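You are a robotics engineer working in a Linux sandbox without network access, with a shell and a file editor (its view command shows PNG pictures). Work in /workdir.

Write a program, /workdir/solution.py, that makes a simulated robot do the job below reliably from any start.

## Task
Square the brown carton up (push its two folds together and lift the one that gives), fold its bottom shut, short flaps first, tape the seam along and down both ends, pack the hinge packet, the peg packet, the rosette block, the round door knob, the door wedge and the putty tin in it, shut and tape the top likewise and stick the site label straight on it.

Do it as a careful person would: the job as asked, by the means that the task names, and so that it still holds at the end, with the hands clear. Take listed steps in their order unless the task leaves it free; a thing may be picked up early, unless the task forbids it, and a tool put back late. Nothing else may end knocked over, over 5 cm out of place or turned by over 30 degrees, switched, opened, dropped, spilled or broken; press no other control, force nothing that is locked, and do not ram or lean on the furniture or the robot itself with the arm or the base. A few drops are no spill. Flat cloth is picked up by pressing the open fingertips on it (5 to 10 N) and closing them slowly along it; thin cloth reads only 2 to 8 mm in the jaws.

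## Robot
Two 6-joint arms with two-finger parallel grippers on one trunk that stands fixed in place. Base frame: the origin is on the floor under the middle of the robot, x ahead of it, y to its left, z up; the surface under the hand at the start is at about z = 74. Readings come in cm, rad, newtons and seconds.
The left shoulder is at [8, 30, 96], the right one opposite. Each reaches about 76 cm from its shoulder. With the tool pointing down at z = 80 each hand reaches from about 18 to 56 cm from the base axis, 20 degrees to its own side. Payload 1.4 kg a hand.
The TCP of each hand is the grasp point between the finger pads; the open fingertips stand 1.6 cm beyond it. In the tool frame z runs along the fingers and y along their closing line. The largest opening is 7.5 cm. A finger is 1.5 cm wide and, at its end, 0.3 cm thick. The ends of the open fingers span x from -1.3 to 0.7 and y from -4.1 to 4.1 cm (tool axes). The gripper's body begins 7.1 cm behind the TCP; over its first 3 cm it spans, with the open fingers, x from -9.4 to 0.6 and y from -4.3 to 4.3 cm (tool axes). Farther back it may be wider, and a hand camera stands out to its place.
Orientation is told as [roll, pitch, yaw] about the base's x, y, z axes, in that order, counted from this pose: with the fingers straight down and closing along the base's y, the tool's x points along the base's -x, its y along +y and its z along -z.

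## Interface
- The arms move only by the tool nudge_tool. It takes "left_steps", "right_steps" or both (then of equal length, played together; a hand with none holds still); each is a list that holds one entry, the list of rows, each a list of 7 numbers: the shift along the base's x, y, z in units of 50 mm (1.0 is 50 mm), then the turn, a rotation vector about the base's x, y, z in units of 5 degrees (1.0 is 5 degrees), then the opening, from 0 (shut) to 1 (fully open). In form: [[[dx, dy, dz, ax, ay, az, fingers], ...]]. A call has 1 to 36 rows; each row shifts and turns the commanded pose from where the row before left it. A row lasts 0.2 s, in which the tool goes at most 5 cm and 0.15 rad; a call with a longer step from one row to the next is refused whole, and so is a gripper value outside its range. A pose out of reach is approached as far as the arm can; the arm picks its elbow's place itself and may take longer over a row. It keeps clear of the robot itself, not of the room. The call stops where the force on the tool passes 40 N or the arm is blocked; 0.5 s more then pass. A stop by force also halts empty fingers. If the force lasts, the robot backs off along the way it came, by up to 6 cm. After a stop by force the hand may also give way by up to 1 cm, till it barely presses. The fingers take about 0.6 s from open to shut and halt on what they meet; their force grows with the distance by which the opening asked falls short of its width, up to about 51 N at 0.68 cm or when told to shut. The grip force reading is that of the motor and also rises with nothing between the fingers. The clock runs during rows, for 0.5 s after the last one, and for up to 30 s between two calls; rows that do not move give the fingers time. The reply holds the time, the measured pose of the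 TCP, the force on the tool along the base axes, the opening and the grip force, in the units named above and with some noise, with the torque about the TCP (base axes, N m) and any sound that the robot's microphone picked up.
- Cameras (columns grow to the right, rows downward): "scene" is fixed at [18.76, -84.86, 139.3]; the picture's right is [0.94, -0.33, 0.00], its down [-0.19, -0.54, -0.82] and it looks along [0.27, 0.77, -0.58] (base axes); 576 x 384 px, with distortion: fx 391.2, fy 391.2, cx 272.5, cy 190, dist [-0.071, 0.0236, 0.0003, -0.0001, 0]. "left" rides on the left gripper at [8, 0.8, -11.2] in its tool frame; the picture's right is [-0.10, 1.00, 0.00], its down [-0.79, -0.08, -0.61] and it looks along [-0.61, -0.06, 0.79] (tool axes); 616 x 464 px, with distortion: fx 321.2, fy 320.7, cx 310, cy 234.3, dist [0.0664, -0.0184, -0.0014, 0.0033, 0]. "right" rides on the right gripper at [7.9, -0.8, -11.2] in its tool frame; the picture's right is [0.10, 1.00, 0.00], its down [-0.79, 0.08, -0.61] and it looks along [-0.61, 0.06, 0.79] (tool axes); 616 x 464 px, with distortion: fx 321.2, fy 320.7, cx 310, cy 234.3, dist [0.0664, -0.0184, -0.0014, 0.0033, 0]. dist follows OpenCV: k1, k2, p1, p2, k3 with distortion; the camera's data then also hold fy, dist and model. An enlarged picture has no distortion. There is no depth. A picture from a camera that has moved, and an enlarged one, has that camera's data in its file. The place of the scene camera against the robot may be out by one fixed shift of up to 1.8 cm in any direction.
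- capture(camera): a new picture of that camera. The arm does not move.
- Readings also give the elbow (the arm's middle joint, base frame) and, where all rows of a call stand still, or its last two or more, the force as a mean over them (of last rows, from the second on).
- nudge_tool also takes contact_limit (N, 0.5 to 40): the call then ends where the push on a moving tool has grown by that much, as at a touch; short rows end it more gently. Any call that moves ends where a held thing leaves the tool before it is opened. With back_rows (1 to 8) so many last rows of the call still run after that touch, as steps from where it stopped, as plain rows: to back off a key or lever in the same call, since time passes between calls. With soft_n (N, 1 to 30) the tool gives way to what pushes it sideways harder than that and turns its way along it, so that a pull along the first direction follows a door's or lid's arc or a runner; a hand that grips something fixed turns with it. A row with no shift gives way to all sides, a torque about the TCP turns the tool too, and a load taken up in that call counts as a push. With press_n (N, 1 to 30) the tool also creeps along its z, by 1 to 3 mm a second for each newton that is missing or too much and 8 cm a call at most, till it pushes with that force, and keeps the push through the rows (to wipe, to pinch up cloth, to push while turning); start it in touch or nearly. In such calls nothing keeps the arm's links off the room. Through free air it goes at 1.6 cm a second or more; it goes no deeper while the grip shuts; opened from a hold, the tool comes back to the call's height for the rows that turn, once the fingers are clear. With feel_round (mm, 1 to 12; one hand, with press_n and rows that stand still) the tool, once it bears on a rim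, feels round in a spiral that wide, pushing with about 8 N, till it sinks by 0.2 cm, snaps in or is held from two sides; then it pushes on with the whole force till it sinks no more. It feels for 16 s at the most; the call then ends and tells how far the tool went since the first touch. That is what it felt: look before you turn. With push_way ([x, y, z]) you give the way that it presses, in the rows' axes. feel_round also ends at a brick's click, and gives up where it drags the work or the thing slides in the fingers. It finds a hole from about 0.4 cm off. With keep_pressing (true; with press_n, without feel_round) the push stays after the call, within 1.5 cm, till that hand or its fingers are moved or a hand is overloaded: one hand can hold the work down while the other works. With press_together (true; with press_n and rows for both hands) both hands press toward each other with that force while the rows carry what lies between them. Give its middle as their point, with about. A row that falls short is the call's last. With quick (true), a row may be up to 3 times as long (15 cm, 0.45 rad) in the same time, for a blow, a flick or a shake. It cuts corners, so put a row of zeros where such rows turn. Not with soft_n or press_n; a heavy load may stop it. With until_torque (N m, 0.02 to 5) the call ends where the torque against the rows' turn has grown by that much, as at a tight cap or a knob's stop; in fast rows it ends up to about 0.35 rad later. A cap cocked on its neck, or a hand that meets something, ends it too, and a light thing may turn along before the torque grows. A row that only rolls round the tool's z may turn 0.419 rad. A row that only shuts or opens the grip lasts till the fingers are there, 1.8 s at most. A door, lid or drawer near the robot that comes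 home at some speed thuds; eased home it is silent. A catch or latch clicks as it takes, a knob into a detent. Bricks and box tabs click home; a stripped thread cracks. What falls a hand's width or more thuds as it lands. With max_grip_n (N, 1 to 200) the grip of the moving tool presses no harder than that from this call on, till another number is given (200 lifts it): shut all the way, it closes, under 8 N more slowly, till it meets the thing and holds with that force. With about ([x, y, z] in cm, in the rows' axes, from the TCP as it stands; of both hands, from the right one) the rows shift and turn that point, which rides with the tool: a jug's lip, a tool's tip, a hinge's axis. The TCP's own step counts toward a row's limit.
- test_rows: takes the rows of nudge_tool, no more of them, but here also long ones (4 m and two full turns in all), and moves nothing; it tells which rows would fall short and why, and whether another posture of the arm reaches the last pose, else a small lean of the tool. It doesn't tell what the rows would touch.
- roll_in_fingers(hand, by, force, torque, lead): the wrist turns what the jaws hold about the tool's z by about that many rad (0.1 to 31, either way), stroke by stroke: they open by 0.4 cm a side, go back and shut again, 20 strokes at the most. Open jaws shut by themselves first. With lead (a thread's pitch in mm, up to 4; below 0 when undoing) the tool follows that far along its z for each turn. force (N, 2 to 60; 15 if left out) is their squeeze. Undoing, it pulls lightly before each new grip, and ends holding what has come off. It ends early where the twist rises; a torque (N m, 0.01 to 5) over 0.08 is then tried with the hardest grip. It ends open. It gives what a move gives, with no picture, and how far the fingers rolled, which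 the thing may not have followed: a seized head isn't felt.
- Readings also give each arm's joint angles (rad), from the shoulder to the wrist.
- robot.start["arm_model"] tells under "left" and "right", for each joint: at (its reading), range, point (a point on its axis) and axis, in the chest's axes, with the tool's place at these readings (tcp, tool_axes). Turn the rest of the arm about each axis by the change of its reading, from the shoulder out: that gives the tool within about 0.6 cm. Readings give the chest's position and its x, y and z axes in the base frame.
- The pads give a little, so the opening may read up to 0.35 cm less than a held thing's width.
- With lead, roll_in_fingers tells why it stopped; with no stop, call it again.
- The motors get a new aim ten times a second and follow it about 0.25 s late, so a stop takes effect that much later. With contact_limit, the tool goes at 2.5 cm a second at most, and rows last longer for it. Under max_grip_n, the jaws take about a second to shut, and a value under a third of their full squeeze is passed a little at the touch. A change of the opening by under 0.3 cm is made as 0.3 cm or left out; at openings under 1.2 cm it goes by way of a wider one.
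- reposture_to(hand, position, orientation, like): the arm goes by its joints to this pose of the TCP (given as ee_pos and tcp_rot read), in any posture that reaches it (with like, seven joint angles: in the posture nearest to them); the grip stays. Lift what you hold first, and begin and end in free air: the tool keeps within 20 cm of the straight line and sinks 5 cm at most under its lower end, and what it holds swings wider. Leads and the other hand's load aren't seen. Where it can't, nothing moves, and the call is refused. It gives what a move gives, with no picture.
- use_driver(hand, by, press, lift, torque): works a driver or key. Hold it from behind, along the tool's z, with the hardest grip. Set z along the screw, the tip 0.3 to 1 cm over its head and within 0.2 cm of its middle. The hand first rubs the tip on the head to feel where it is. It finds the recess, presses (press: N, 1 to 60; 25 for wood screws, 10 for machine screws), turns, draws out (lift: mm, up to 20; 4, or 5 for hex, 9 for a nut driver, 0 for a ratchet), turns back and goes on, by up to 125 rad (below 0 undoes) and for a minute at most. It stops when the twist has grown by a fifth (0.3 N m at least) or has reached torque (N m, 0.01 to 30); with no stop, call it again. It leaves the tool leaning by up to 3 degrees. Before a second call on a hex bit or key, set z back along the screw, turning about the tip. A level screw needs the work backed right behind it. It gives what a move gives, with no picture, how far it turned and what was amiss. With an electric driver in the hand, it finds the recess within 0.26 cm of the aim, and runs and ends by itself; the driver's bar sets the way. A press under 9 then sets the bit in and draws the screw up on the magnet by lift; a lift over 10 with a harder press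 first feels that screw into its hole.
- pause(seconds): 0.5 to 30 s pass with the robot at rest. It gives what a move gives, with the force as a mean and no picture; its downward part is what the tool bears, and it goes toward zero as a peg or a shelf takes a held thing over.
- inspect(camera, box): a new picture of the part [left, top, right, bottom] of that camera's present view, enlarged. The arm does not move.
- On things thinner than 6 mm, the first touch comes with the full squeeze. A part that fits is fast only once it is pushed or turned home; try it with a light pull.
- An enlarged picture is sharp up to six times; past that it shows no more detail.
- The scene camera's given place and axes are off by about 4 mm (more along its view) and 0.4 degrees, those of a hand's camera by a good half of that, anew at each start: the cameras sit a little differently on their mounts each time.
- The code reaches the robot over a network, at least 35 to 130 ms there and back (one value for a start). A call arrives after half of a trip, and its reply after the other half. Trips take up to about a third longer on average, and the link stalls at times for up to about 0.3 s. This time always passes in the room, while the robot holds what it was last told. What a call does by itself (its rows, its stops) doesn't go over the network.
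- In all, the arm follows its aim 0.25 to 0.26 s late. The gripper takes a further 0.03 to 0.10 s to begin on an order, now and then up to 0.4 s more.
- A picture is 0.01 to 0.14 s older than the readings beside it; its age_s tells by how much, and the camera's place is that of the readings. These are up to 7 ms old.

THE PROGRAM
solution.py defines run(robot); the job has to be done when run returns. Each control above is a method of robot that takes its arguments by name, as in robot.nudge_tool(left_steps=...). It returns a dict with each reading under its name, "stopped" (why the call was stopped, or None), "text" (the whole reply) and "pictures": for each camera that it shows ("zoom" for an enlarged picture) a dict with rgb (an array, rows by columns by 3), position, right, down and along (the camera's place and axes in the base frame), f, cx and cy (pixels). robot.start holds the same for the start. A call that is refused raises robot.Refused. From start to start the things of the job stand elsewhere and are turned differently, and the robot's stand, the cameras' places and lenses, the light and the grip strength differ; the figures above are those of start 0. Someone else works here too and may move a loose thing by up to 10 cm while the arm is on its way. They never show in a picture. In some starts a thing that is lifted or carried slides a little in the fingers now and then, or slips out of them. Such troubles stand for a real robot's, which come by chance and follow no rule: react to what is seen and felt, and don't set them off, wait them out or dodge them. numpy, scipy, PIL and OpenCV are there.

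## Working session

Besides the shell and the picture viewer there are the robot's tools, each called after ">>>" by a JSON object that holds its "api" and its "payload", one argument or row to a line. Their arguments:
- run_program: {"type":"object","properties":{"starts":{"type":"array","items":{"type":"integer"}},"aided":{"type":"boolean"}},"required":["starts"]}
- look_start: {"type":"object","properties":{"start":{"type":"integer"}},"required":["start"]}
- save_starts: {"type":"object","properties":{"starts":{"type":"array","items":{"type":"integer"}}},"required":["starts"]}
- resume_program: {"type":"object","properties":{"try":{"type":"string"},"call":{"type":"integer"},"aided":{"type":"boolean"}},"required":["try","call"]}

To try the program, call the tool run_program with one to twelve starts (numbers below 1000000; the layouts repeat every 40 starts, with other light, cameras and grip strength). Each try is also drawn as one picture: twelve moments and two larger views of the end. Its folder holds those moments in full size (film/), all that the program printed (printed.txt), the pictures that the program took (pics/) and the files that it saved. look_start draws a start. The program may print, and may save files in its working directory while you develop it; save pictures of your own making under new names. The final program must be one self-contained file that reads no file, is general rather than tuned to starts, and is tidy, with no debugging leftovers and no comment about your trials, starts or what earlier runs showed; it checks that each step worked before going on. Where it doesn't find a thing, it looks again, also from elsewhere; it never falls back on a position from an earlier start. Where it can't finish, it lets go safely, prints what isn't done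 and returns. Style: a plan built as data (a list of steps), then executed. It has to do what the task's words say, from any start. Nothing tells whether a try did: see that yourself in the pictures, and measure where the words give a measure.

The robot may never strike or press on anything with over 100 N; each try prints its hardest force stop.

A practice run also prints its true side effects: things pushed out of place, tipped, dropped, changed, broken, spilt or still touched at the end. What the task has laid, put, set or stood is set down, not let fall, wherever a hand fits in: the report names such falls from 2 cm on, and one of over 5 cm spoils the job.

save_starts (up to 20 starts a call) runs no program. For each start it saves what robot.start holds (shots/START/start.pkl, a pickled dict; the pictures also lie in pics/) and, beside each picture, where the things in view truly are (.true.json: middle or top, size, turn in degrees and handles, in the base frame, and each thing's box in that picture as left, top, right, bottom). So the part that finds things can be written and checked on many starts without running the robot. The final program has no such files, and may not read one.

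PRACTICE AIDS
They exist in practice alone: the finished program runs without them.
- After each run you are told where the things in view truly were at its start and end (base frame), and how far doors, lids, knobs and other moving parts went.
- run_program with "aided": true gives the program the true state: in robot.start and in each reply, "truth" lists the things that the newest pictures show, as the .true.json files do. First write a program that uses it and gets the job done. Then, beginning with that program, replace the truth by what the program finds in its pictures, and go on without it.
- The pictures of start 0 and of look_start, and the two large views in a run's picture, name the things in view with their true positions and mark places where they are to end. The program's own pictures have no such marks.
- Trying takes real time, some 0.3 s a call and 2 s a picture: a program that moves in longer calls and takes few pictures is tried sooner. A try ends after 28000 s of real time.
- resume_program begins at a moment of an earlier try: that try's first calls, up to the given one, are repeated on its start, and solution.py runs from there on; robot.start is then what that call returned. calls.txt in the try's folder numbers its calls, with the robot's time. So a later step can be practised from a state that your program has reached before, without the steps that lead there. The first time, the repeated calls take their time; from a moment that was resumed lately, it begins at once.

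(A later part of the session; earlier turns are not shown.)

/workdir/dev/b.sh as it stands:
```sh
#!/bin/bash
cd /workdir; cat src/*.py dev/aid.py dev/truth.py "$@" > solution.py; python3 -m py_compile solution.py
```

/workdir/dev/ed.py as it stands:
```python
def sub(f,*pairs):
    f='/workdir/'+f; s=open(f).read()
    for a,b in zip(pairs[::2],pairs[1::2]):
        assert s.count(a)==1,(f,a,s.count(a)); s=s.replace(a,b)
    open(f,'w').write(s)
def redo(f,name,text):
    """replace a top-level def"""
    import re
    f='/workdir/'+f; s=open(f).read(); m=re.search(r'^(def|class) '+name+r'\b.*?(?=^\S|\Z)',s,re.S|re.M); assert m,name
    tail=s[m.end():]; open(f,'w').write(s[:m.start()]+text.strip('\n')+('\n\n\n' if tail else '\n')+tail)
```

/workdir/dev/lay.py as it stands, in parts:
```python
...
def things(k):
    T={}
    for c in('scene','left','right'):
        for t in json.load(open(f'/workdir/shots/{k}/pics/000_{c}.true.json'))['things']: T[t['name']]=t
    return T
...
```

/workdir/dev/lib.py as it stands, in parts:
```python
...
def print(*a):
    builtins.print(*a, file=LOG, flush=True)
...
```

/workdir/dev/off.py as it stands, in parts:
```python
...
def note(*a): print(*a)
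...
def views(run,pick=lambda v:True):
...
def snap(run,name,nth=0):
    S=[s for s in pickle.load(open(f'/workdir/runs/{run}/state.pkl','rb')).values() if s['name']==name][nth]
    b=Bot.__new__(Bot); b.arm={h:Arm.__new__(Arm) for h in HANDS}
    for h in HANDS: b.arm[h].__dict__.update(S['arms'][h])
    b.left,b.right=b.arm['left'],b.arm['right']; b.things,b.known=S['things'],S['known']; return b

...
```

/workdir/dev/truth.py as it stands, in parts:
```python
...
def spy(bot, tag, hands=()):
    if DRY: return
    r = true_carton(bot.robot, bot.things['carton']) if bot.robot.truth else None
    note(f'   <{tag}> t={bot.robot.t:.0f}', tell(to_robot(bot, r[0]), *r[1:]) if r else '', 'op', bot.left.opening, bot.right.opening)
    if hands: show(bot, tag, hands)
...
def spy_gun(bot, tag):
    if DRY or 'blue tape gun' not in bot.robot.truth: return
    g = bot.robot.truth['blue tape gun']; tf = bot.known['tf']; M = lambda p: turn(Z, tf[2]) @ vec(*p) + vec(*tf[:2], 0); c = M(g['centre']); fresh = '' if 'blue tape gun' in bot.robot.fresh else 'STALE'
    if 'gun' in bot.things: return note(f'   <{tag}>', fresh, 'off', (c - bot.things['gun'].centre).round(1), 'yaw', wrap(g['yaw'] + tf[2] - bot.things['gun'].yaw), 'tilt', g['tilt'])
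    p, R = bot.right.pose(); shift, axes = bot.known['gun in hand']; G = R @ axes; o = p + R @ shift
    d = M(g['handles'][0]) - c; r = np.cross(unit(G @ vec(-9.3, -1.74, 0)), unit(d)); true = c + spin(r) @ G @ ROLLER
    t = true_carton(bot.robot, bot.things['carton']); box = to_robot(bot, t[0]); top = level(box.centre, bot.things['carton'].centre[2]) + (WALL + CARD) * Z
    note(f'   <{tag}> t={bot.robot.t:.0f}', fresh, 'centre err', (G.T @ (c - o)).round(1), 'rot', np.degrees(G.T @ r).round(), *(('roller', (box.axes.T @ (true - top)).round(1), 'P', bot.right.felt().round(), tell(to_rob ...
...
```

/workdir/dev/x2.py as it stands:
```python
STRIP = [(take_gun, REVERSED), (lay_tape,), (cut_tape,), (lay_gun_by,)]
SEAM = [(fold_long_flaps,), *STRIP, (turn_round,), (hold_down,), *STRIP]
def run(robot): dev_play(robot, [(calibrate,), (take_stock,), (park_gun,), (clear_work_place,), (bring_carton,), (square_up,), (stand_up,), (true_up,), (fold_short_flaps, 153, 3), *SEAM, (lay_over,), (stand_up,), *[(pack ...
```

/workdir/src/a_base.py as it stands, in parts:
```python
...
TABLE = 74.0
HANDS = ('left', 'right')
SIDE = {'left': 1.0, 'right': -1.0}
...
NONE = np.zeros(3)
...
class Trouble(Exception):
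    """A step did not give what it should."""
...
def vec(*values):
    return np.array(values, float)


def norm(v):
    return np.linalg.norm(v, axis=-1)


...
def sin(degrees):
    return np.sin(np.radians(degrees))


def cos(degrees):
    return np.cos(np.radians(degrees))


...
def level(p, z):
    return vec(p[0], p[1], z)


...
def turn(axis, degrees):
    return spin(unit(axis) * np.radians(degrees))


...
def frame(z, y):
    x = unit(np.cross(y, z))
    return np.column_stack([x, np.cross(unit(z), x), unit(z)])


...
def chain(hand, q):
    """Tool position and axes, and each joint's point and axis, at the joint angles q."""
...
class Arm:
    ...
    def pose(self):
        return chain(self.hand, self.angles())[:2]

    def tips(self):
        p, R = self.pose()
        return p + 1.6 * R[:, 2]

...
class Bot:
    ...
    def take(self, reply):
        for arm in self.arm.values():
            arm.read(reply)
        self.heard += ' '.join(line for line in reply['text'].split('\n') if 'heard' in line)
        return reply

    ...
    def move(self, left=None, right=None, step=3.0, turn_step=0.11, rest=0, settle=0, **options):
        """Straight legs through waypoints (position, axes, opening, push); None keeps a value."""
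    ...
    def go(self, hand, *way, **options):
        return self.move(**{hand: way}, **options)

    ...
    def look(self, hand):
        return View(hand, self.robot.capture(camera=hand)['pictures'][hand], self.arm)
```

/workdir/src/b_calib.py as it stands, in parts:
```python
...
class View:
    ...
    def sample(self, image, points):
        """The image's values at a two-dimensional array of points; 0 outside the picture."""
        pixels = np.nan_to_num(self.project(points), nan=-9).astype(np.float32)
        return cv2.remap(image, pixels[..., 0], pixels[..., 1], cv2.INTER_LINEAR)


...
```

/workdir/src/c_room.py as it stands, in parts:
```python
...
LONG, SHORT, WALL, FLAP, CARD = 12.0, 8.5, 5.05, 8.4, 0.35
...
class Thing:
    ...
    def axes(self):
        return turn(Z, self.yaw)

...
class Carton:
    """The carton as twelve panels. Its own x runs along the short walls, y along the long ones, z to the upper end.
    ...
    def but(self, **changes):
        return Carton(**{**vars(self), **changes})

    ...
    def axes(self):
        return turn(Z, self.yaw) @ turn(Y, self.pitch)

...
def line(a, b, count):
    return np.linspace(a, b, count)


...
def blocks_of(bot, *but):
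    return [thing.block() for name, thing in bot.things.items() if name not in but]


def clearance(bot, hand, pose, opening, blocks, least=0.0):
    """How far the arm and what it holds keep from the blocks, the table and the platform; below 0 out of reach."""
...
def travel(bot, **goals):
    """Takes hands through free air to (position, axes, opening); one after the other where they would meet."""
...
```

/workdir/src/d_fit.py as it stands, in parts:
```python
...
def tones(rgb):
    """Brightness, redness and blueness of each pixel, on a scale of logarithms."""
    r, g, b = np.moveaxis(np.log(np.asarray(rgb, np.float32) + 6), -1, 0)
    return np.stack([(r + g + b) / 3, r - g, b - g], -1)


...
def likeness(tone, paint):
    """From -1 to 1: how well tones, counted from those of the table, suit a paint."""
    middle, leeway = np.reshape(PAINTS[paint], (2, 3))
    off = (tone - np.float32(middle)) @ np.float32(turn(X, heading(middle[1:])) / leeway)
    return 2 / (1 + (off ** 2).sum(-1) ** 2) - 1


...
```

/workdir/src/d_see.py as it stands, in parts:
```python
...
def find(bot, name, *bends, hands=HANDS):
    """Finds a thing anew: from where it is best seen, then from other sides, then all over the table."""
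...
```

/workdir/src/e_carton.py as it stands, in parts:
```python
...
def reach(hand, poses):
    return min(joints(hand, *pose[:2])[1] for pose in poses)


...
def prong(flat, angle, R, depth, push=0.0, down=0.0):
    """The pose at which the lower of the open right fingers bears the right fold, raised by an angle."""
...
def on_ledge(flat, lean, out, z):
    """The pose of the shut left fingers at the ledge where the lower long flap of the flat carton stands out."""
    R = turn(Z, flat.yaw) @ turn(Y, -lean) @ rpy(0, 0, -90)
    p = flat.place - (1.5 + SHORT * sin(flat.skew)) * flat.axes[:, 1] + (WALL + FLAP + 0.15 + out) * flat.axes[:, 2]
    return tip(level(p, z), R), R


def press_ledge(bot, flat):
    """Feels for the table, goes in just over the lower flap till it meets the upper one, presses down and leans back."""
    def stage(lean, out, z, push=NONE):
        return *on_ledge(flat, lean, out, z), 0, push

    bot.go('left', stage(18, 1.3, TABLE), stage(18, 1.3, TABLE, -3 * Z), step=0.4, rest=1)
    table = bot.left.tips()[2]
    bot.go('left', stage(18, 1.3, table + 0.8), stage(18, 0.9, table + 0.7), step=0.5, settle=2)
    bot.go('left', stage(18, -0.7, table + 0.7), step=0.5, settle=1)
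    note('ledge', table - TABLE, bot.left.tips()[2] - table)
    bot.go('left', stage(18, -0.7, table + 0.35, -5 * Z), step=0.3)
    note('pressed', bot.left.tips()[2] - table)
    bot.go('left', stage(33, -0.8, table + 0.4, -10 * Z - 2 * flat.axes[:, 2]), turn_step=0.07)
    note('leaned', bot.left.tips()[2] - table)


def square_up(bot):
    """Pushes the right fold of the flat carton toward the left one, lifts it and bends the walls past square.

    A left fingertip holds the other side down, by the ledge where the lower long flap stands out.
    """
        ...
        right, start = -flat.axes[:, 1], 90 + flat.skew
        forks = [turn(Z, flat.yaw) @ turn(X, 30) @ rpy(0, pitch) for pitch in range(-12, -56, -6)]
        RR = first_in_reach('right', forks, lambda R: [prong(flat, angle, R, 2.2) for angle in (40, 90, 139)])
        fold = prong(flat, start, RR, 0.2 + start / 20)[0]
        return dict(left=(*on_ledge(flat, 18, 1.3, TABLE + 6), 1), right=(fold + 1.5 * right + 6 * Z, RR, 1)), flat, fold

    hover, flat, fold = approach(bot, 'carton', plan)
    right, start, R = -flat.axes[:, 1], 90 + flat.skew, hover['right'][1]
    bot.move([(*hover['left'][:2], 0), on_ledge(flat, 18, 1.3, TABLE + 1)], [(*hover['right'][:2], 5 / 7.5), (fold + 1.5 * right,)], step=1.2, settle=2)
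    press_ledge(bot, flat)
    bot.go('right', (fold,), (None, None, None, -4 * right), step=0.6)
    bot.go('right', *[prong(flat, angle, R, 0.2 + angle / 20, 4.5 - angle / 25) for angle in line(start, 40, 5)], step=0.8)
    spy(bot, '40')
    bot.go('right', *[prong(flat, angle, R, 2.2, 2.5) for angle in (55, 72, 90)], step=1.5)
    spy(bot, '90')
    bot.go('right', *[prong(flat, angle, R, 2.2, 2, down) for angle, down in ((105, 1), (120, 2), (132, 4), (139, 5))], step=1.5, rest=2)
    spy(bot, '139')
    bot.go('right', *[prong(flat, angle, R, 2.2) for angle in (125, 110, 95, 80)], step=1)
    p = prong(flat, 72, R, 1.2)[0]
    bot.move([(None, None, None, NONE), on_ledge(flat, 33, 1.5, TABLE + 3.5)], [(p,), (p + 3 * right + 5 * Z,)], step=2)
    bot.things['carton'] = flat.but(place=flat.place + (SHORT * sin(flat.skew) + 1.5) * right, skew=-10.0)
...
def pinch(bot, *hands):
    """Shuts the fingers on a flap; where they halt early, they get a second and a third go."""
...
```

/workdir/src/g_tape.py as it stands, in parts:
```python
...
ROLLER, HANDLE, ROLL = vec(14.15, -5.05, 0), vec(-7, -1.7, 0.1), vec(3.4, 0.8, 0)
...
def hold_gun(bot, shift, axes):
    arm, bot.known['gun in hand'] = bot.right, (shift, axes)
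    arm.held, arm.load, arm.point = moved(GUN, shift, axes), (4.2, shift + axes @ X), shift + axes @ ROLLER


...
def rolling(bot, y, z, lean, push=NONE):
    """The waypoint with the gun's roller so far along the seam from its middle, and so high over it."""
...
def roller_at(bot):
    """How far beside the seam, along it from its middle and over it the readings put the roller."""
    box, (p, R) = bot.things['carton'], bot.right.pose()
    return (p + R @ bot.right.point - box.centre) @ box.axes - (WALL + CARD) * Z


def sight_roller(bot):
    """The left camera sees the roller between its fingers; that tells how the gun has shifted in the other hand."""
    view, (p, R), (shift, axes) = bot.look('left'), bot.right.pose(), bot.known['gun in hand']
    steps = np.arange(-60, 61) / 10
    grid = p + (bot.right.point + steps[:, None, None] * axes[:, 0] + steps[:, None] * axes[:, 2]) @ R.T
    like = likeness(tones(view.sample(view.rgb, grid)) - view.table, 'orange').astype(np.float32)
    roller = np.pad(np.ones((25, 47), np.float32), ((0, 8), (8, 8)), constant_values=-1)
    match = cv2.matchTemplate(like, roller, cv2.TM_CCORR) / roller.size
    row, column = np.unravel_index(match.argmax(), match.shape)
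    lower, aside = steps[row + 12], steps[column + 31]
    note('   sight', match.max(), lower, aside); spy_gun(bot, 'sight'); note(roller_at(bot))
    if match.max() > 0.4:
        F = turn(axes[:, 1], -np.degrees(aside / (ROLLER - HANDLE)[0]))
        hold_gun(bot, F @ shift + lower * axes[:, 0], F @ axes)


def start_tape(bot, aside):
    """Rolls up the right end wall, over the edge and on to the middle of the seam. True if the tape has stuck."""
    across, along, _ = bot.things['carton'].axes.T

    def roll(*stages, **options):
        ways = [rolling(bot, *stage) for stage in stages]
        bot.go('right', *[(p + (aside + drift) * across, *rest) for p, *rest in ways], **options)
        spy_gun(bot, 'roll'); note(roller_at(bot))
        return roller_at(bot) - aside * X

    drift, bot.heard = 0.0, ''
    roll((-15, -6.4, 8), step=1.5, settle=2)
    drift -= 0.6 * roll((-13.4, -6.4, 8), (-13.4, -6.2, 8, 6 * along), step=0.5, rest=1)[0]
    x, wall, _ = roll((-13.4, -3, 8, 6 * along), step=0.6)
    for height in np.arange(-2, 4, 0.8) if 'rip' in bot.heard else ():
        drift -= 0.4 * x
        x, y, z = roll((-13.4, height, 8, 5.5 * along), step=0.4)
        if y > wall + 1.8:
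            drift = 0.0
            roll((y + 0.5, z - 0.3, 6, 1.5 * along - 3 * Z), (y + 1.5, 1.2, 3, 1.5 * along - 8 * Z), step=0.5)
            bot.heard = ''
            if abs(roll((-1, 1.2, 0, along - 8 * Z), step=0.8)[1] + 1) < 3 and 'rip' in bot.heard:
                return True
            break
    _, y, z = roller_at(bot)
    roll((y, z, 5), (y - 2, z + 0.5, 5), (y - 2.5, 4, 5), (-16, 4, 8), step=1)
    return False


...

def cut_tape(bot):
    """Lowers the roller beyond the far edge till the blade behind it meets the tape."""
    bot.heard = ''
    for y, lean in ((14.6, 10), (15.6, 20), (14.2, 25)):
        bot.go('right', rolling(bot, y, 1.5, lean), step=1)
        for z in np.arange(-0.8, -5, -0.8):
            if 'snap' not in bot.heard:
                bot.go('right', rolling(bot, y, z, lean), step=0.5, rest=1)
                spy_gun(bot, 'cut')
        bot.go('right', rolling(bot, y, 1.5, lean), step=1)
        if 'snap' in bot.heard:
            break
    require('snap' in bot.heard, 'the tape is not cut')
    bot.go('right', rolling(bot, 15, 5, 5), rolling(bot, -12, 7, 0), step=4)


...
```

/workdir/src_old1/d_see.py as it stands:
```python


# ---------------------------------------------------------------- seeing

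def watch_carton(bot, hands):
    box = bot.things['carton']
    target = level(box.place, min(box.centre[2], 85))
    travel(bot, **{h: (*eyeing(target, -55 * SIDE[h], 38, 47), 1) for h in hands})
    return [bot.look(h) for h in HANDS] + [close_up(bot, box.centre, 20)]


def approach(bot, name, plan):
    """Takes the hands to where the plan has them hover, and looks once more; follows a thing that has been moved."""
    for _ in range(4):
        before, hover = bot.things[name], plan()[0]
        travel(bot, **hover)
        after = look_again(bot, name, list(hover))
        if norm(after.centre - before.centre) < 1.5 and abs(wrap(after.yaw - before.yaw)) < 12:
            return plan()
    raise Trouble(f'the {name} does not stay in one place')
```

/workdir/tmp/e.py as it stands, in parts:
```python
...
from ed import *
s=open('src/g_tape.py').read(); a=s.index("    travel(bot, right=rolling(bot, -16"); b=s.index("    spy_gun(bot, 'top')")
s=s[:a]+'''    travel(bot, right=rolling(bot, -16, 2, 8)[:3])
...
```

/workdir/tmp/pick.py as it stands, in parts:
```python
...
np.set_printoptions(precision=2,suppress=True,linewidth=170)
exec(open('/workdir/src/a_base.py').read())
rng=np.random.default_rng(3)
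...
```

```bash
cd /workdir && cat src/d_see.py; sed -n 1,50p src/d_fit.py; cat src/f_turn.py; cat dev/ed.py
```

```text
# ---------------------------------------------------------------- finding the things

CELL = 0.4
AHEAD, ACROSS = np.arange(12, 80, CELL), np.arange(-76, 76, CELL)
BENDS = {'skew': vec(15, 0, 0, 0, 0), 'short flaps': vec(0, 20, 20, 0, 0), 'long flaps': vec(0, 0, 0, 15, 15)}


def table_tones(views):
    """The tones of the table in one camera's pictures: of all that lies on it, it is the plainest."""
    grid = sheet(line(40, 66, 27), line(-45, 60, 100), TABLE)
    seen = np.vstack([tones(view.sample(view.rgb, grid))[view.sample(view.free, grid) > 250] for view in views])
    middle = np.median(seen[seen[:, 1] - seen[:, 2] < np.median(seen[:, 1] - seen[:, 2])], 0)
    for _ in range(3):
        middle = np.median(seen[norm(seen[:, 1:] - middle[1:]) < 0.07], 0)
    return middle


def best_fit(guesses, views, spread, others):
    """The best fit from several first guesses, each in the pictures that show it best; none may lie in another thing."""
    faces, best = [other.shape()[0] for other in others], (guesses[0], -1.0)
    for guess in guesses:
        probe = Probe(guess)
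        ranked = sorted(views, key=lambda view: -probe.weights(guess, view, faces)[0].sum() / norm(guess.centre - view.eye))
        thing, merit = fit(guess, ranked[:5], spread, others)
        if merit > best[1] and all(other.block().distance(level(thing.centre, TABLE + 0.3)) > 0 for other in others):
            best = thing, merit
    return best


class Survey:
    """Pictures of the whole table, merged into views from above."""

    def __init__(self, views):
        self.views, self.tops = views, {}

    def from_above(self, height):
        """The tones that most pictures agree on at a height, on a level grid; not a number where none shows it."""
        if height not in self.tops:
            grid, layers = sheet(AHEAD, ACROSS, TABLE + height), []
            for view in self.views:
                shown = (norm(grid - view.eye) < 3 * (view.eye[2] - TABLE - height)) & (view.sample(view.free, grid) > 250)
                layers.append(np.where(shown[..., None], tones(view.sample(view.rgb, grid)) - view.table, np.nan))
            self.tops[height] = np.ma.median(np.ma.masked_invalid(layers), 0).filled(np.nan)
        return self.tops[height]

    def edges(self):
        """How near the table comes to the robot, and how far it goes to the right and to the left."""
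        def onset(strip, count):
            return np.argmax(np.convolve(strip, [1] * 8 + [-1] * 8, 'same')[:count])

        bare = np.nan_to_num(likeness(self.from_above(0), 'table'), nan=-1) > 0
        front = np.mean([AHEAD[onset(bare[:, np.abs(ACROSS - y) < 10].mean(1), 75)] for y in (-35, 35)])
        strip = bare[(AHEAD > front + 2) & (AHEAD < 70)].mean(0)
        return front, ACROSS[onset(strip, 85)], ACROSS[-1 - onset(strip[::-1], 70)]

    def patches(self, height, paint, size, allowed):
        """The middles of the patches that best suit a paint, the best one first."""
        like = np.nan_to_num(likeness(self.from_above(height), paint), nan=-1).astype(np.float32)
        like, grid = cv2.GaussianBlur(like, (0, 0), size / 3 / CELL) - 3 * ~allowed, sheet(AHEAD, ACROSS, TABLE)
        for _ in range(4):
            middle = grid[np.unravel_index(like.argmax(), like.shape)]
            like[norm(grid - middle) < size + 2] = -9
            yield middle

    def guesses(self, name, allowed):
        """For each likely place of a thing, the ways in which it may lie there."""
        if name == 'carton':
            return ([Carton(p, 8, -90, -88)] for p in self.patches(0, 'card', 22, allowed))
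        if name == 'gun':
            return ([Thing(SIZES[name], p - turn(Z, yaw) @ ROLL, yaw, name=name) for yaw in range(0, 360, 90)]
                    for p in self.patches(4, 'orange', 9, allowed))
        if name == 'feeder':
            return ([Thing(SIZES[name], p, yaw, name=name) for yaw in (-20, 15)]
                    for p in self.patches(7.5, 'white', 8, allowed & (ACROSS < -15) & (AHEAD < 70)[:, None]))
        return ([Thing(SIZES[name], p, yaw, name=name) for yaw in range(0, TURNS[name], 90) or [0]]
                for p in self.patches(2.3, SHAPES[name][0][2][0], 4, allowed))

    def seek(self, name, others, edges):
        """Finds a thing anywhere on the table by its paint; returns it with the merit of its fit."""
        grid, (front, right, left) = sheet(AHEAD, ACROSS, TABLE), edges
        x, y = grid[..., 0], grid[..., 1]
        allowed = np.all([x > front, x < 77, y > right, y < left] + [other.block().distance(grid) > 0.5 for other in others], 0)
        fits = []
        for guesses in self.guesses(name, allowed):
            fits.append(best_fit(guesses, self.views, [2, 2, 25 * bool(TURNS.get(name, 1))], others))
            if fits[-1][1] > 0.1:
                break
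        return max(fits, key=lambda found: found[1])


def others_than(bot, name):
    return [thing for other, thing in bot.things.items() if other != name]


def look_round(bot, hands, shift):
    """New pictures of the whole table, from those postures of the survey, shifted a little, that are free."""
    views = []
    for degrees in SURVEY:
        poses = {h: posture(h, np.add(degrees, [shift, 0, -abs(shift), 0, 0, 0])) for h in hands}
        poses = {h: (*pose, bot.arm[h].idle()) for h, pose in poses.items() if clearance(bot, h, pose, 7.5, blocks_of(bot)) > 3}
        if poses:
            travel(bot, **poses)
            views += [bot.look(h) for h in poses]
    travel(bot, **{h: (*posture(h, REST), bot.arm[h].idle()) for h in hands})
    return views


def take_stock(bot):
    """Finds the edges of the table and all things of the job."""
    survey = Survey(bot.known.pop('survey'))
    edges = bot.known['edges'] = survey.edges()
    bot.known['work place'] = vec(np.clip(edges[0] + 9, 39, 45), 0, TABLE)
    for name in ('carton', 'gun', 'feeder', *ITEMS):
        for shift in (0, -12, 10):
            survey = Survey(survey.views + look_round(bot, HANDS, shift)) if shift else survey
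            thing, merit = survey.seek(name, others_than(bot, name), edges)
            seen(bot, name, thing, merit)
            if merit > 0:
                break
        require(merit > 0, f'the {name} is not found')
        bot.things[name] = thing


def refit(bot, name, views, bends=()):
    """Looks for a thing where it is expected and, since it may have been moved, round about. True if it is there."""
    thing, others = bot.things[name], others_than(bot, name)
    give = sum((BENDS[bend] for bend in bends), np.r_[0, 4 * (thing.upper < 80)] * (thing.skew > -80)) if name == 'carton' else []
    turns = bool(TURNS.get(name, 1))
    fits = [best_fit([thing], views, np.r_[shift, shift, angle * turns, give], others) for shift, angle in ((1.5, 6), (5, 16))]
    thing, merit = max(fits, key=lambda found: found[1])
    seen(bot, name, thing, merit, views)
    if merit > 0:
        bot.things[name], bot.known['last views'] = thing, views
    return merit > 0


def watch(bot, name, hands, aside):
    """Takes the hands to where their cameras see a thing well, and takes a picture with each."""
    thing, blocks, goals = bot.things[name], blocks_of(bot), {}
    target = level(thing.centre, min(thing.centre[2], 85))
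    for h in hands:
        if name == 'carton':
            bearing, slope, distance = -55 * SIDE[h], 38, 47
        else:
            bearing, slope, distance = heading(target - vec(6, 30 * SIDE[h], 0)), 60, 36
        options = [(eyeing(target, bearing + aside + 15 * i, slope + 10 * j, distance + 6 * k), i * i + j * j + k * k)
                   for i in range(-2, 3) for j in range(-2, 3) for k in (-1, 0, 1, 2)]
        options.sort(key=lambda option: option[1] + 200 * max(0, 0.1 - joints(h, *option[0])[1]))
        goals[h] = (*max(options[:30], key=lambda option: min(3, clearance(bot, h, option[0], 7.5, blocks)))[0], bot.arm[h].idle())
    travel(bot, **goals)
    return [bot.look(h) for h in hands]


def find(bot, name, *bends, hands=HANDS):
    """Finds a thing anew: from where it is best seen, then from other sides, then all over the table."""
    views = []
    for aside in (0, 25, -25):
        views += watch(bot, name, hands, aside)
        if refit(bot, name, views, bends):
            return bot.things[name]
    require(name != 'carton', 'the carton is not where and as it should be')
    thing, merit = Survey(look_round(bot, hands, 0)).seek(name, others_than(bot, name), bot.known['edges'])
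    require(merit > 0, f'the {name} is not found')
    bot.things[name] = thing
    return thing


def approach(bot, name, plan):
    """Takes the hands to where the plan has them hover, and looks once more; follows a thing that has been moved."""
    for _ in range(4):
        before, hover = bot.things[name], plan()[0]
        travel(bot, **hover)
        if not refit(bot, name, [bot.look(h) for h in hover]):
            find(bot, name, hands=list(hover))
            travel(bot, **plan()[0])
        after = bot.things[name]
        if norm(after.centre - before.centre) < 1.5 and abs(wrap(after.yaw - before.yaw, TURNS.get(name, 360) or 1)) < 12:
            return plan()
    raise Trouble(f'the {name} does not stay in one place')


# ---------------------------------------------------------------- fitting shapes to pictures

# Each paint: its tones less those of the table, then how much its brightness, strength and hue may differ.
PAINTS = {'table': (-0.1, 0.001, 0, 0.45, 0.06, 0.07), 'card': (0.0, 0.092, -0.168, 1.1, 0.135, 0.06),
          'blue': (-0.15, -0.35, 0.45, 1.0, 0.35, 0.2), 'green': (-0.3, -0.42, -0.23, 1.0, 0.3, 0.17),
          'mahogany': (-0.3, 0.24, -0.16, 0.8, 0.13, 0.065), 'orange': (-0.3, 0.3, -0.62, 1.0, 0.3, 0.12),
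          'pine': (0.3, 0.07, -0.16, 0.6, 0.1, 0.05), 'red': (-0.15, 0.65, -0.07, 1.0, 0.45, 0.13),
          'black': (-0.85, 0.01, 0.02, 0.5, 0.12, 0.12), 'white': (0.7, -0.07, 0.1, 0.35, 0.08, 0.08)}


def tones(rgb):
    """Brightness, redness and blueness of each pixel, on a scale of logarithms."""
    r, g, b = np.moveaxis(np.log(np.asarray(rgb, np.float32) + 6), -1, 0)
    return np.stack([(r + g + b) / 3, r - g, b - g], -1)


def edge_field(view):
    """Each edge of a picture as a thin line of vectors that tell its strength and twice its direction."""
    image = cv2.GaussianBlur(tones(view.rgb) * np.float32([1, 2, 2]), (0, 0), 1.2)
    dx, dy = (np.int16(cv2.Sobel(image, -1, *order) * 500) for order in ((1, 0), (0, 1)))
    gx, gy = dx.astype(np.float32), dy.astype(np.float32)
    field = np.stack([(gy * gy - gx * gx).sum(-1), (-2 * gx * gy).sum(-1)], -1)
    faint = max(130.0, 2.5 * np.sqrt(np.median(norm(field)[view.free > 0])))
    lines = (cv2.Canny(dx, dy, 0.4 * faint, 0.6 * faint, L2gradient=True) > 0) & (view.free > 0)
    return np.float32(field / (norm(field) + faint ** 2)[..., None] * lines[..., None])


def likeness(tone, paint):
    """From -1 to 1: how well tones, counted from those of the table, suit a paint."""
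    middle, leeway = np.reshape(PAINTS[paint], (2, 3))
    off = (tone - np.float32(middle)) @ np.float32(turn(X, heading(middle[1:])) / leeway)
    return 2 / (1 + (off ** 2).sum(-1) ** 2) - 1


def first_hit(eye, points, faces):
    """How far toward each point the line of sight gets before it meets a face (1: at the point)."""
    rays, sides = points - eye, np.cross(faces - eye, np.roll(faces, -1, 1) - eye)
    within = (rays @ sides.reshape(-1, 3).T).reshape(len(rays), -1, 4)
    normals = np.cross(faces[:, 2] - faces[:, 0], faces[:, 3] - faces[:, 1])
    share = ((faces[:, 0] - eye) * normals).sum(-1) / (rays @ normals.T + 1e-9)
    return np.where(((within >= 0).all(-1) | (within <= 0).all(-1)) & (share > 0), share, np.inf).min(-1)


class Probe:
    """Short strokes on the edges of a thing and spots on its faces, with which pictures are tested for it."""

    def __init__(self, thing):
        faces, edges, paints = thing.shape()


# ---------------------------------------------------------------- turning the carton

def swivel(bot, half, lever, first, degrees, place):
    """Turns the shut carton on the table: two fingers push opposite walls, each near one end of its wall."""
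    box = bot.things['carton']
    top = box.centre[2] + WALL + CARD

    def stage(hand, share, push=0.0, away=0.0, up=0.0):
        out = turn(Z, first + degrees * share) @ X * SIDE[hand]
        edge = box.place + (place - box.place) * share + out * (half + CARD / 2 + away)
        edge = level(edge + np.cross(Z, out) * lever * np.sign(degrees), top + up)
        offset = edge - vec(6, 30 * SIDE[hand], top)
        R = rpy(0, -np.clip(2 * (norm(offset) - 37), 15, 35) - 1.5 * up, heading(offset))
        return against(edge, -out, R, 2.5), R, 0, -push * out

    travel(bot, **{h: stage(h, 0, away=1.6, up=5)[:3] for h in HANDS})
    bot.both(lambda h: [stage(h, 0, away=1.6), stage(h, 0)], step=2)
    count = int(abs(degrees) / 10) + 4
    bot.both(lambda h: [stage(h, share, 1.5) for share in line(0, 1, count + 1)[1:]], step=1.5, rest=1)
    spy(bot, 'swivel')
    bot.both(lambda h: [stage(h, 1, away=1.5), stage(h, 1, away=2, up=5)], step=2)
    bot.things['carton'] = box.but(place=place, yaw=wrap(box.yaw + degrees - 45, 180) + 45)
    return find(bot, 'carton')


def turn_round(bot):
    """Turns the carton end for end."""
    place = taping_place(bot)
    box = bot.things['carton']
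    box = swivel(bot, SHORT, 8, box.yaw, 100 - box.yaw, place)
    box = swivel(bot, LONG, 5.5, box.yaw - 90, 180 - box.yaw, place)
    require(abs(box.yaw) < 14 and norm(box.place - place) < 5, 'the carton has not turned round')


def lay_over(bot):
    """Lays the carton on its far wall. Two fingertips nip it by the near edges of its end walls and lift it,
    so that it swings round between them till its open end faces the robot."""
    box = bot.things['carton']
    goal = box.but(place=vec(max(43, bot.known['work place'][0] - 1), -1, TABLE), yaw=0.0, pitch=90.0)
    nip = vec(-6.8, 0, -1.3)
    start, end = (at.centre + at.axes @ nip for at in (box, goal))

    def stage(hand, share, height, push=0.0, away=0.0):
        F = turn(Z, box.yaw * (1 - share))
        out, ahead = F @ Y * SIDE[hand], F @ turn(Y, 35 + 35 * share) @ X
        R = frame(ahead * cos(40) - out * sin(40), SIDE[hand] * (ahead * sin(40) + out * cos(40)))
        return tip(level(start + (end - start) * share, height) + out * (LONG + CARD + 0.25 + away), R), R, 0, -push * out

    travel(bot, **{h: stage(h, 0, start[2] + 2, away=3)[:3] for h in HANDS})
    bot.both(lambda h: [stage(h, 0, start[2], away=0.8)], settle=2)
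    bot.both(lambda h: [stage(h, 0, start[2]), stage(h, 0, start[2], 7.5)], step=0.6)
    spy(bot, 'nip', HANDS)
    bot.both(lambda h: [stage(h, 0.5, TABLE + 18, 7.5)], step=1)
    spy(bot, 'half', HANDS)
    bot.both(lambda h: [stage(h, 1, TABLE + 21, 7.5)], step=0.5, rest=6)
    spy(bot, 'hang', HANDS)
    bot.both(lambda h: [stage(h, 1, end[2] - 0.5, 7.5), stage(h, 1, end[2] - 0.5), stage(h, 1, end[2], away=1.5)], step=0.6)
    bot.both(lambda h: [stage(h, 1, end[2] + 4, away=3)])
    bot.things['carton'] = goal.but(pitch=-90.0, skew=-box.skew, upper=box.lower, lower=[90] * 4)
    find(bot, 'carton')
def sub(f,*pairs):
    f='/workdir/'+f; s=open(f).read()
    for a,b in zip(pairs[::2],pairs[1::2]):
        assert s.count(a)==1,(f,a,s.count(a)); s=s.replace(a,b)
    open(f,'w').write(s)
def redo(f,name,text):
    """replace a top-level def"""
    import re
    f='/workdir/'+f; s=open(f).read(); m=re.search(r'^(def|class) '+name+r'\b.*?(?=^\S|\Z)',s,re.S|re.M); assert m,name
    tail=s[m.end():]; open(f,'w').write(s[:m.start()]+text.strip('\n')+('\n\n\n' if tail else '\n')+tail)
```

```bash
cd /workdir && cat > tmp/e1.py <<'E'
import sys; sys.path.insert(0,'dev')
from ed import *
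redo('src/e_carton.py','stand_up','''
def stand_up(bot):
    """Takes the lying carton by the flap of its roof, swings it upright clear of the table and stands it at the work place."""
    box, place = bot.things['carton'], bot.known['work place']
    up, along, toward = box.axes.T
    depth = WALL + 0.35 if box.lower[0] > 45 else WALL + FLAP + 0.15
    start = box.centre + (SHORT + 0.1) * (up * cos(box.skew) + along * sin(box.skew)) + 10.9 * toward
    end = place + (SHORT + 0.1) * turn(Z, box.skew) @ X

    def poses(hand, bearing, first):
        def stage(angle, lift):
            share = max(0, angle - first) / (90 - first)
            F = turn(Z, box.yaw * (1 - share)) @ turn(Y, max(angle, first))
            height = TABLE + (10.9 + depth) * sin(angle) + (start[2] - TABLE) * cos(angle) + lift
            p = level((start - 1.5 * toward) * (1 - share) + end * share, height)
            return p + 4 * side * F @ Y, frame(F @ vec(cos(bearing), -side * sin(bearing), 0), side * F @ Z)

        side = SIDE[hand]
        at, (p, R) = (start + 4 * side * along, stage(0, 0)[1]), stage(90, -0.3)
        return dict(hover=[(at[0] + 4.8 * toward, at[1])], at=[at, (at[0] + 2 * Z, at[1]), stage(first - 4, 1.2)],
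                    swing=[stage(angle, 2.5) for angle in (first + 6, 45, 60, 75, 90)], down=[(p, R)],
                    away=[(p + vec(-0.7, 2 * side, 5), turn(Y, -20) @ R), (p + vec(-10, 16 * side, 7), turn(Y, -25) @ R)])

    def merit(option):
        hand, way = option[0], poses(*option)
        free = min(clearance(bot, hand, pose, 5, blocks_of(bot, 'carton'), -1) for pose in way['hover'] + way['at'])
        return min(0.12, reach(hand, sum(way.values(), []))) + 0.1 * min(0.8, free) - 0.0005 * (option[2] + abs(option[1] - 50) / 3)

    hand, *grip = max(((h, bearing, first) for h in HANDS for bearing in (40, 50, 60) for first in (20, 24, 28, 32)), key=merit)
    way = poses(hand, *grip)
    note('grip', hand, grip, [round(reach(hand, part), 2) for part in way.values()], merit((hand, *grip)))
    travel(bot, **{hand: (*way['hover'][0], 0.7)})
    bot.go(hand, way['at'][0], step=2)
    spy(bot, 'at')
    bot.go(hand, (*way['at'][1], 0.45), way['at'][2], step=1, rest=1)
    pinch(bot, hand)
    spy(bot, 'pinch')
    bot.go(hand, *way['swing'], step=2, rest=2)
    spy(bot, 'hang')
    bot.go(hand, *way['down'], step=0.8, settle=1)
    spy(bot, 'down')
    bot.go(hand, (None, None, 0.8), rest=3)
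    bot.go(hand, *way['away'], step=1.5)
    bot.things['carton'] = box.but(place=place, yaw=0.0, pitch=0.0)
    find(bot, 'carton', 'skew')
''')
E
python3 tmp/e1.py && cat > tmp/su2.py <<'E'
import sys; sys.path.insert(0,'dev')
from off import *
import off
class Stop(Exception): pass
def travel_(*a,**k): raise Stop
off.travel=travel_
b=snap('091_start3','square_up')
for wp in (39,45):
  for x,y,yaw in ((45,3,3),(45,10,-5),(45,18,7),(44,24,9),(50,15,1),(55,8,7),(55,20,0),(45,5,14),(53,0,-8)):
    b.things={'carton':Carton((x+wp-39 if x<46 else x,y),yaw,-90,-20)}; b.known['work place']=vec(wp,0,74); print(wp,x,y,yaw,end=' ')
    try: stand_up(b)
    except Stop: pass
  b.things={'carton':Carton((max(43,wp-1),-1),0,-90,0,lower=[90]*4)}; print('taped',end=' ')
  try: stand_up(b)
  except Stop: pass
E
python3 tmp/su2.py
```

```text
39 45 3 3 grip left [40, 20] [0.17, 0.25, 0.25, 0.4, 0.63] 0.18833333333333335
39 45 10 -5 grip right [50, 20] [0.31, 0.33, 0.41, 0.53, 0.31] 0.19
39 45 18 7 grip right [50, 20] [0.35, 0.41, 0.41, 0.53, 0.31] 0.19
39 44 24 9 grip right [50, 20] [0.46, 0.52, 0.41, 0.53, 0.31] 0.19
39 50 15 1 grip right [50, 20] [0.38, 0.44, 0.41, 0.53, 0.31] 0.19
39 55 8 7 grip left [50, 20] [0.21, 0.3, 0.5, 0.62, 0.64] 0.19
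39 55 20 0 grip right [50, 20] [0.55, 0.61, 0.41, 0.53, 0.31] 0.19
39 45 5 14 grip left [50, 20] [0.21, 0.23, 0.5, 0.62, 0.64] 0.19
39 53 0 -8 grip left [50, 20] [0.26, 0.36, 0.5, 0.62, 0.64] 0.19
taped grip left [40, 20] [0.14, 0.21, 0.47, 0.7, 0.6] 0.18833333333333335
45 45 3 3 grip left [60, 24] [0.19, 0.29, 0.3, 0.55, 0.49] 0.18633333333333335
45 45 10 -5 grip right [60, 20] [0.2, 0.27, 0.34, 0.47, 0.16] 0.18833333333333335
45 45 18 7 grip right [60, 20] [0.32, 0.42, 0.34, 0.47, 0.16] 0.18833333333333335
45 44 24 9 grip right [60, 20] [0.42, 0.51, 0.34, 0.47, 0.16] 0.18833333333333335
45 50 15 1 grip right [60, 20] [0.26, 0.34, 0.34, 0.47, 0.16] 0.18833333333333335
45 55 8 7 grip right [60, 20] [0.27, 0.39, 0.34, 0.47, 0.16] 0.18833333333333335
45 55 20 0 grip left [60, 20] [0.2, 0.37, 0.3, 0.55, 0.49] 0.18833333333333335
45 45 5 14 grip right [60, 20] [0.28, 0.41, 0.34, 0.47, 0.16] 0.18833333333333335
45 53 0 -8 grip left [60, 20] [0.2, 0.33, 0.3, 0.55, 0.49] 0.18833333333333335
taped grip left [40, 20] [0.15, 0.23, 0.16, 0.36, 0.58] 0.18833333333333335
```

```bash
cd /workdir && cat > tmp/e2.py <<'E'
import sys; sys.path.insert(0,'dev')
from ed import *
sub('src/e_carton.py',
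"    def poses(hand, bearing, first):\n","    def poses(hand, bearing):\n",
"share = max(0, angle - first) / (90 - first)\n            F = turn(Z, box.yaw * (1 - share)) @ turn(Y, max(angle, first))","share = max(0, angle - 20) / 70\n            F = turn(Z, box.yaw * (1 - share)) @ turn(Y, max(angle, 20))",
"stage(first - 4, 1.2)]","stage(16, 1.2)]","for angle in (first + 6, 45, 60, 75, 90)]","for angle in (26, 45, 60, 75, 90)]",
"- 0.0005 * (option[2] + abs(option[1] - 50) / 3)","- abs(option[1] - 50) / 5000",
"hand, *grip = max(((h, bearing, first) for h in HANDS for bearing in (40, 50, 60) for first in (20, 24, 28, 32)), key=merit)\n    way = poses(hand, *grip)","hand, bearing = max(((h, bearing) for h in HANDS for bearing in (40, 50, 60)), key=merit)\n    way = poses(hand, bearing)",
"note('grip', hand, grip, [round(reach(hand, part), 2) for part in way.values()], merit((hand, *grip)))","note('grip', hand, bearing, merit((hand, bearing)))")
redo('src/e_carton.py','press_ledge','''
def press_ledge(bot, flat):
    """From a touch of the table: goes in just over the lower flap till it meets the upper one, presses down and leans back."""
    def stage(lean, out, z, push=NONE):
        return *on_ledge(flat, lean, out, table + z), 0, push

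    table, height = bot.left.tips()[2], 0.68
    for _ in range(4):
        bot.go('left', stage(18, 1.3, 0.8), stage(18, 0.9, height), step=0.5, settle=2)
        bot.go('left', stage(18, -0.7, height), step=0.5)
        note('ledge', table - TABLE, bot.left.tips()[2] - table)
        bot.go('left', stage(18, -0.7, 0.35, -5 * Z), step=0.3)
        sunk = bot.left.tips()[2] - table
        note('pressed', sunk)
        if 0.08 < sunk < 0.55:
            return bot.go('left', stage(33, -0.8, 0.4, -10 * Z - 2 * flat.axes[:, 2]), turn_step=0.07)
        height -= np.sign(sunk - 0.3) * 0.17
        bot.go('left', stage(18, -0.3, 1.6), stage(18, 1.3, 1.6), step=0.8)
    raise Trouble('the fingertip does not find the edge of the lower flap')
''')
sub('src/e_carton.py',
"""    bot.move([(*hover['left'][:2], 0), on_ledge(flat, 18, 1.3, TABLE + 1)], [(*hover['right'][:2], 5 / 7.5), (fold + 1.5 * right,)], step=1.2, settle=2)
    press_ledge(bot, flat)
    bot.go('right', (fold,), (None, None, None, -4 * right), step=0.6)
    bot.go('right', *[prong(flat, angle, R, 0.2 + angle / 20, 4.5 - angle / 25) for angle in line(start, 40, 5)], step=0.8)
""",
"""    beside, touch = fold + 1.5 * right, (None, None, None, -3 * Z)
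    bot.move([(*hover['left'][:2], 0), on_ledge(flat, 18, 1.3, TABLE + 1)], [(*hover['right'][:2], 5 / 7.5), (beside + Z,)], step=1.2, settle=1)
    bot.move([on_ledge(flat, 18, 1.3, TABLE), touch], [(beside - 0.3 * Z,), touch], step=0.4, rest=1)
    low = (bot.right.pose()[0][2] - fold[2] + 0.15) * Z
    note('low', low[2], np.degrees(np.arcsin(R[0, 2])))
    press_ledge(bot, flat)
    bot.go('right', (beside + low, None, None, NONE), (fold + low,), (None, None, None, -4 * right), step=0.6)
    note('at fold', bot.right.pose()[0] - fold - low)
    rising = [prong(flat, angle, R, 0.2 + angle / 20, 4.5 - angle / 25) for angle in line(start, 40, 5)]
    bot.go('right', *[(p + low, *rest) for p, *rest in rising], step=0.8)
""")
redo('src/g_tape.py','sight_roller','''
def sight_roller(bot):
    """The left camera sees the roller over the carton's edge; that tells how the gun has shifted in the other hand."""
    def picture(middle, down, across):
        return tones(view.sample(view.rgb, middle + steps[:, None, None] * down + steps[:, None] * across)) - view.table

    def best_match(like, pattern):
        match = cv2.matchTemplate(np.float32(like), np.float32(pattern), cv2.TM_CCORR) / pattern.size
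        return match.max(), *np.unravel_index(match.argmax(), match.shape)

    view, (p, R), (shift, axes), box = bot.look('left'), bot.right.pose(), bot.known['gun in hand'], bot.things['carton']
    steps = np.arange(-60, 61) / 10
    top = picture(box.centre + (WALL + CARD) * Z - LONG * box.axes[:, 1], -Z, box.axes[:, 0])[30:, np.abs(np.abs(steps) - 3.7) < 0.8]
    plain = 2 * (norm((top - np.median(top[60:70], (0, 1))) * [0.3, 1, 1]) < 0.12).mean(1, keepdims=True) - 1
    sharp, edge, _ = best_match(plain[:70], np.repeat([[-1], [1]], 8, 0))
    orange = likeness(picture(p + R @ bot.right.point, R @ axes[:, 0], R @ axes[:, 2]), 'orange')
    orange = cv2.morphologyEx(orange, cv2.MORPH_CLOSE, np.ones((15, 1)))
    match, row, column = best_match(orange, np.pad(np.ones((25, 47)), ((0, 8), (8, 8)), constant_values=-1))
    lower, aside = (steps[row + 13] - 1.1 * steps[edge + 38]) * (sharp > 0.5), steps[column + 31]
    note('   sight', match, sharp, steps[edge + 38], lower, aside); spy_gun(bot, 'sight'); note(roller_at(bot))
    if match > 0.4:
        F = turn(axes[:, 1], -np.degrees(aside / (ROLLER - HANDLE)[0]))
        hold_gun(bot, F @ shift + lower * axes[:, 0], F @ axes)
''')
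redo('src/g_tape.py','start_tape','''
def start_tape(bot, aside):
    """Rolls up the right end wall, over the edge and on to the middle of the seam. True if the tape has stuck."""
    across, along, _ = bot.things['carton'].axes.T

    def roll(*stages, **options):
        ways = [rolling(bot, *stage) for stage in stages]
        bot.go('right', *[(p + aside * across, *rest) for p, *rest in ways], **options)
        spy_gun(bot, 'roll'); note(roller_at(bot))
        return roller_at(bot)

    bot.heard = ''
    roll((-15, -6.6, 8), step=1.5, settle=2)
    roll((-13.4, -6.6, 8), (-13.4, -6.6, 8, 6 * along), step=0.5, rest=1)
    roll((-13.4, -3, 8, 6 * along), (-13.4, -2.2, 8, 3 * along), (-13.7, -1.4, 8), step=0.6)
    if 'rip' in bot.heard:
        roll((-13.6, 2, 5), (-11.2, 2.4, 0), step=0.8, settle=1)
        roll((-11.2, 1.2, 0), (-11.2, 1.2, 0, -8 * Z), step=0.4, rest=1)
        bot.heard = ''
        if abs(roll((-1, 1.2, 0, along - 8 * Z), step=0.8)[1] + 1) < 3 and 'rip' in bot.heard:
            return True
    _, y, z = roller_at(bot)
    roll((y, z, 5), (y - 2, z + 0.5, 5), (y - 2.5, 4, 5), (-16, 4, 8), step=1)
    return False
''')
redo('src/g_tape.py','cut_tape','''
def cut_tape(bot):
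    """Lowers the roller beyond the far edge till the blade behind it meets the tape."""
    for y, lean in ((14.6, 10), (15.6, 20), (14.2, 25)):
        for z in np.arange(-0.8, -5, -0.8):
            if not bot.heard.endswith('snap'):
                bot.go('right', *[rolling(bot, y, 1.5, lean)] * (z > -1), rolling(bot, y, z, lean), step=0.6, rest=1)
                spy_gun(bot, 'cut')
        cut = bot.heard.endswith('snap')
        bot.go('right', rolling(bot, y, 2, lean), step=1)
        if cut:
            return bot.go('right', rolling(bot, 15, 5, 5), rolling(bot, -12, 7, 0), step=4)
    raise Trouble('the tape is not cut')
''')
sub('src/a_base.py',"self.heard += ' '.join(line for line in reply['text'].split('\\n') if 'heard' in line)","self.heard += ''.join(re.findall(r'heard:(.*\\w)', reply['text']))")
E
python3 tmp/e2.py; sed -i 's/(z > -1)/int(z > -1)/' src/g_tape.py; grep -h "heard" runs/08*/log.txt | sed 's/.*heard/heard/' | sort | uniq -c | sort -rn | head; cat > tmp/sr.py <<'E'
import sys; sys.path.insert(0,'dev')
from off import *
import off
V,D=views('091_start0',lambda v:v.tag=='lay_tape'); v=V[0]
b=snap('091_start0','take_gun'); b.look=lambda h:v; b.right.pose=lambda: chain('right',v.arms['right'][0])[:2]
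off.spy_gun=lambda *a:0
sight_roller(b); print(roller_at(b))
E
python3 tmp/sr.py
```

```text
     19 heard: rip || 
     11 heard: snap || 
      7 heard: snap
      7 heard: rip, rip || 
      6 heard: snap, rip || 
      5 heard: rip
      3 heard: snap, rip
      1 heard: rip, snap || 
      1 heard: rip, rip, rip || 
   sight 0.7932108 0.97265625 1.3 -0.5300000000000001 0.3
[  0.13 -15.57   2.67]
[ -0.16 -15.64   3.21]
```

```bash
cd /workdir && sed -i 's/steps\[row + 13\]/steps[row + 14]/' src/g_tape.py && cat dev/d.sh && python3 dev/dry.py dev/x2.py 0 7 2>&1 | cut -c1-200 | tail -20; dev/b.sh dev/x2.py
```

```text
#!/bin/bash
cd /workdir; (python3 dev/dry.py dev/x2.py ${1:-0 1 2 3 4 5 6 7 8} > tmp/d1.txt 2>&1 & python3 dev/dry.py dev/x2.py ${2:-9 11 12 13 14 15 16 17 18} > tmp/d2.txt 2>&1; wait); cat tmp/d1.txt tmp/d2.txt | grep -E "^ +[0-9]+ |FAILED|Error" | cut -c1-170 | uniq | sort -k2,2 -s | awk '{c[$2]++; if (c[$2]<=18) print}' | head -${N:-70}
FAILED in cut_tape the tape is not cut
  7 bring_carton: platform -0.5 l [23. 10. 81.] Ltravel:24<approach
  7 fold_long_flaps: margin -0.06 l [36. 12. 96.] q=[  5.  37.  90.  91.  13. -77.] Lfold_long_flaps:32
FAILED in cut_tape the tape is not cut
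t 235
```

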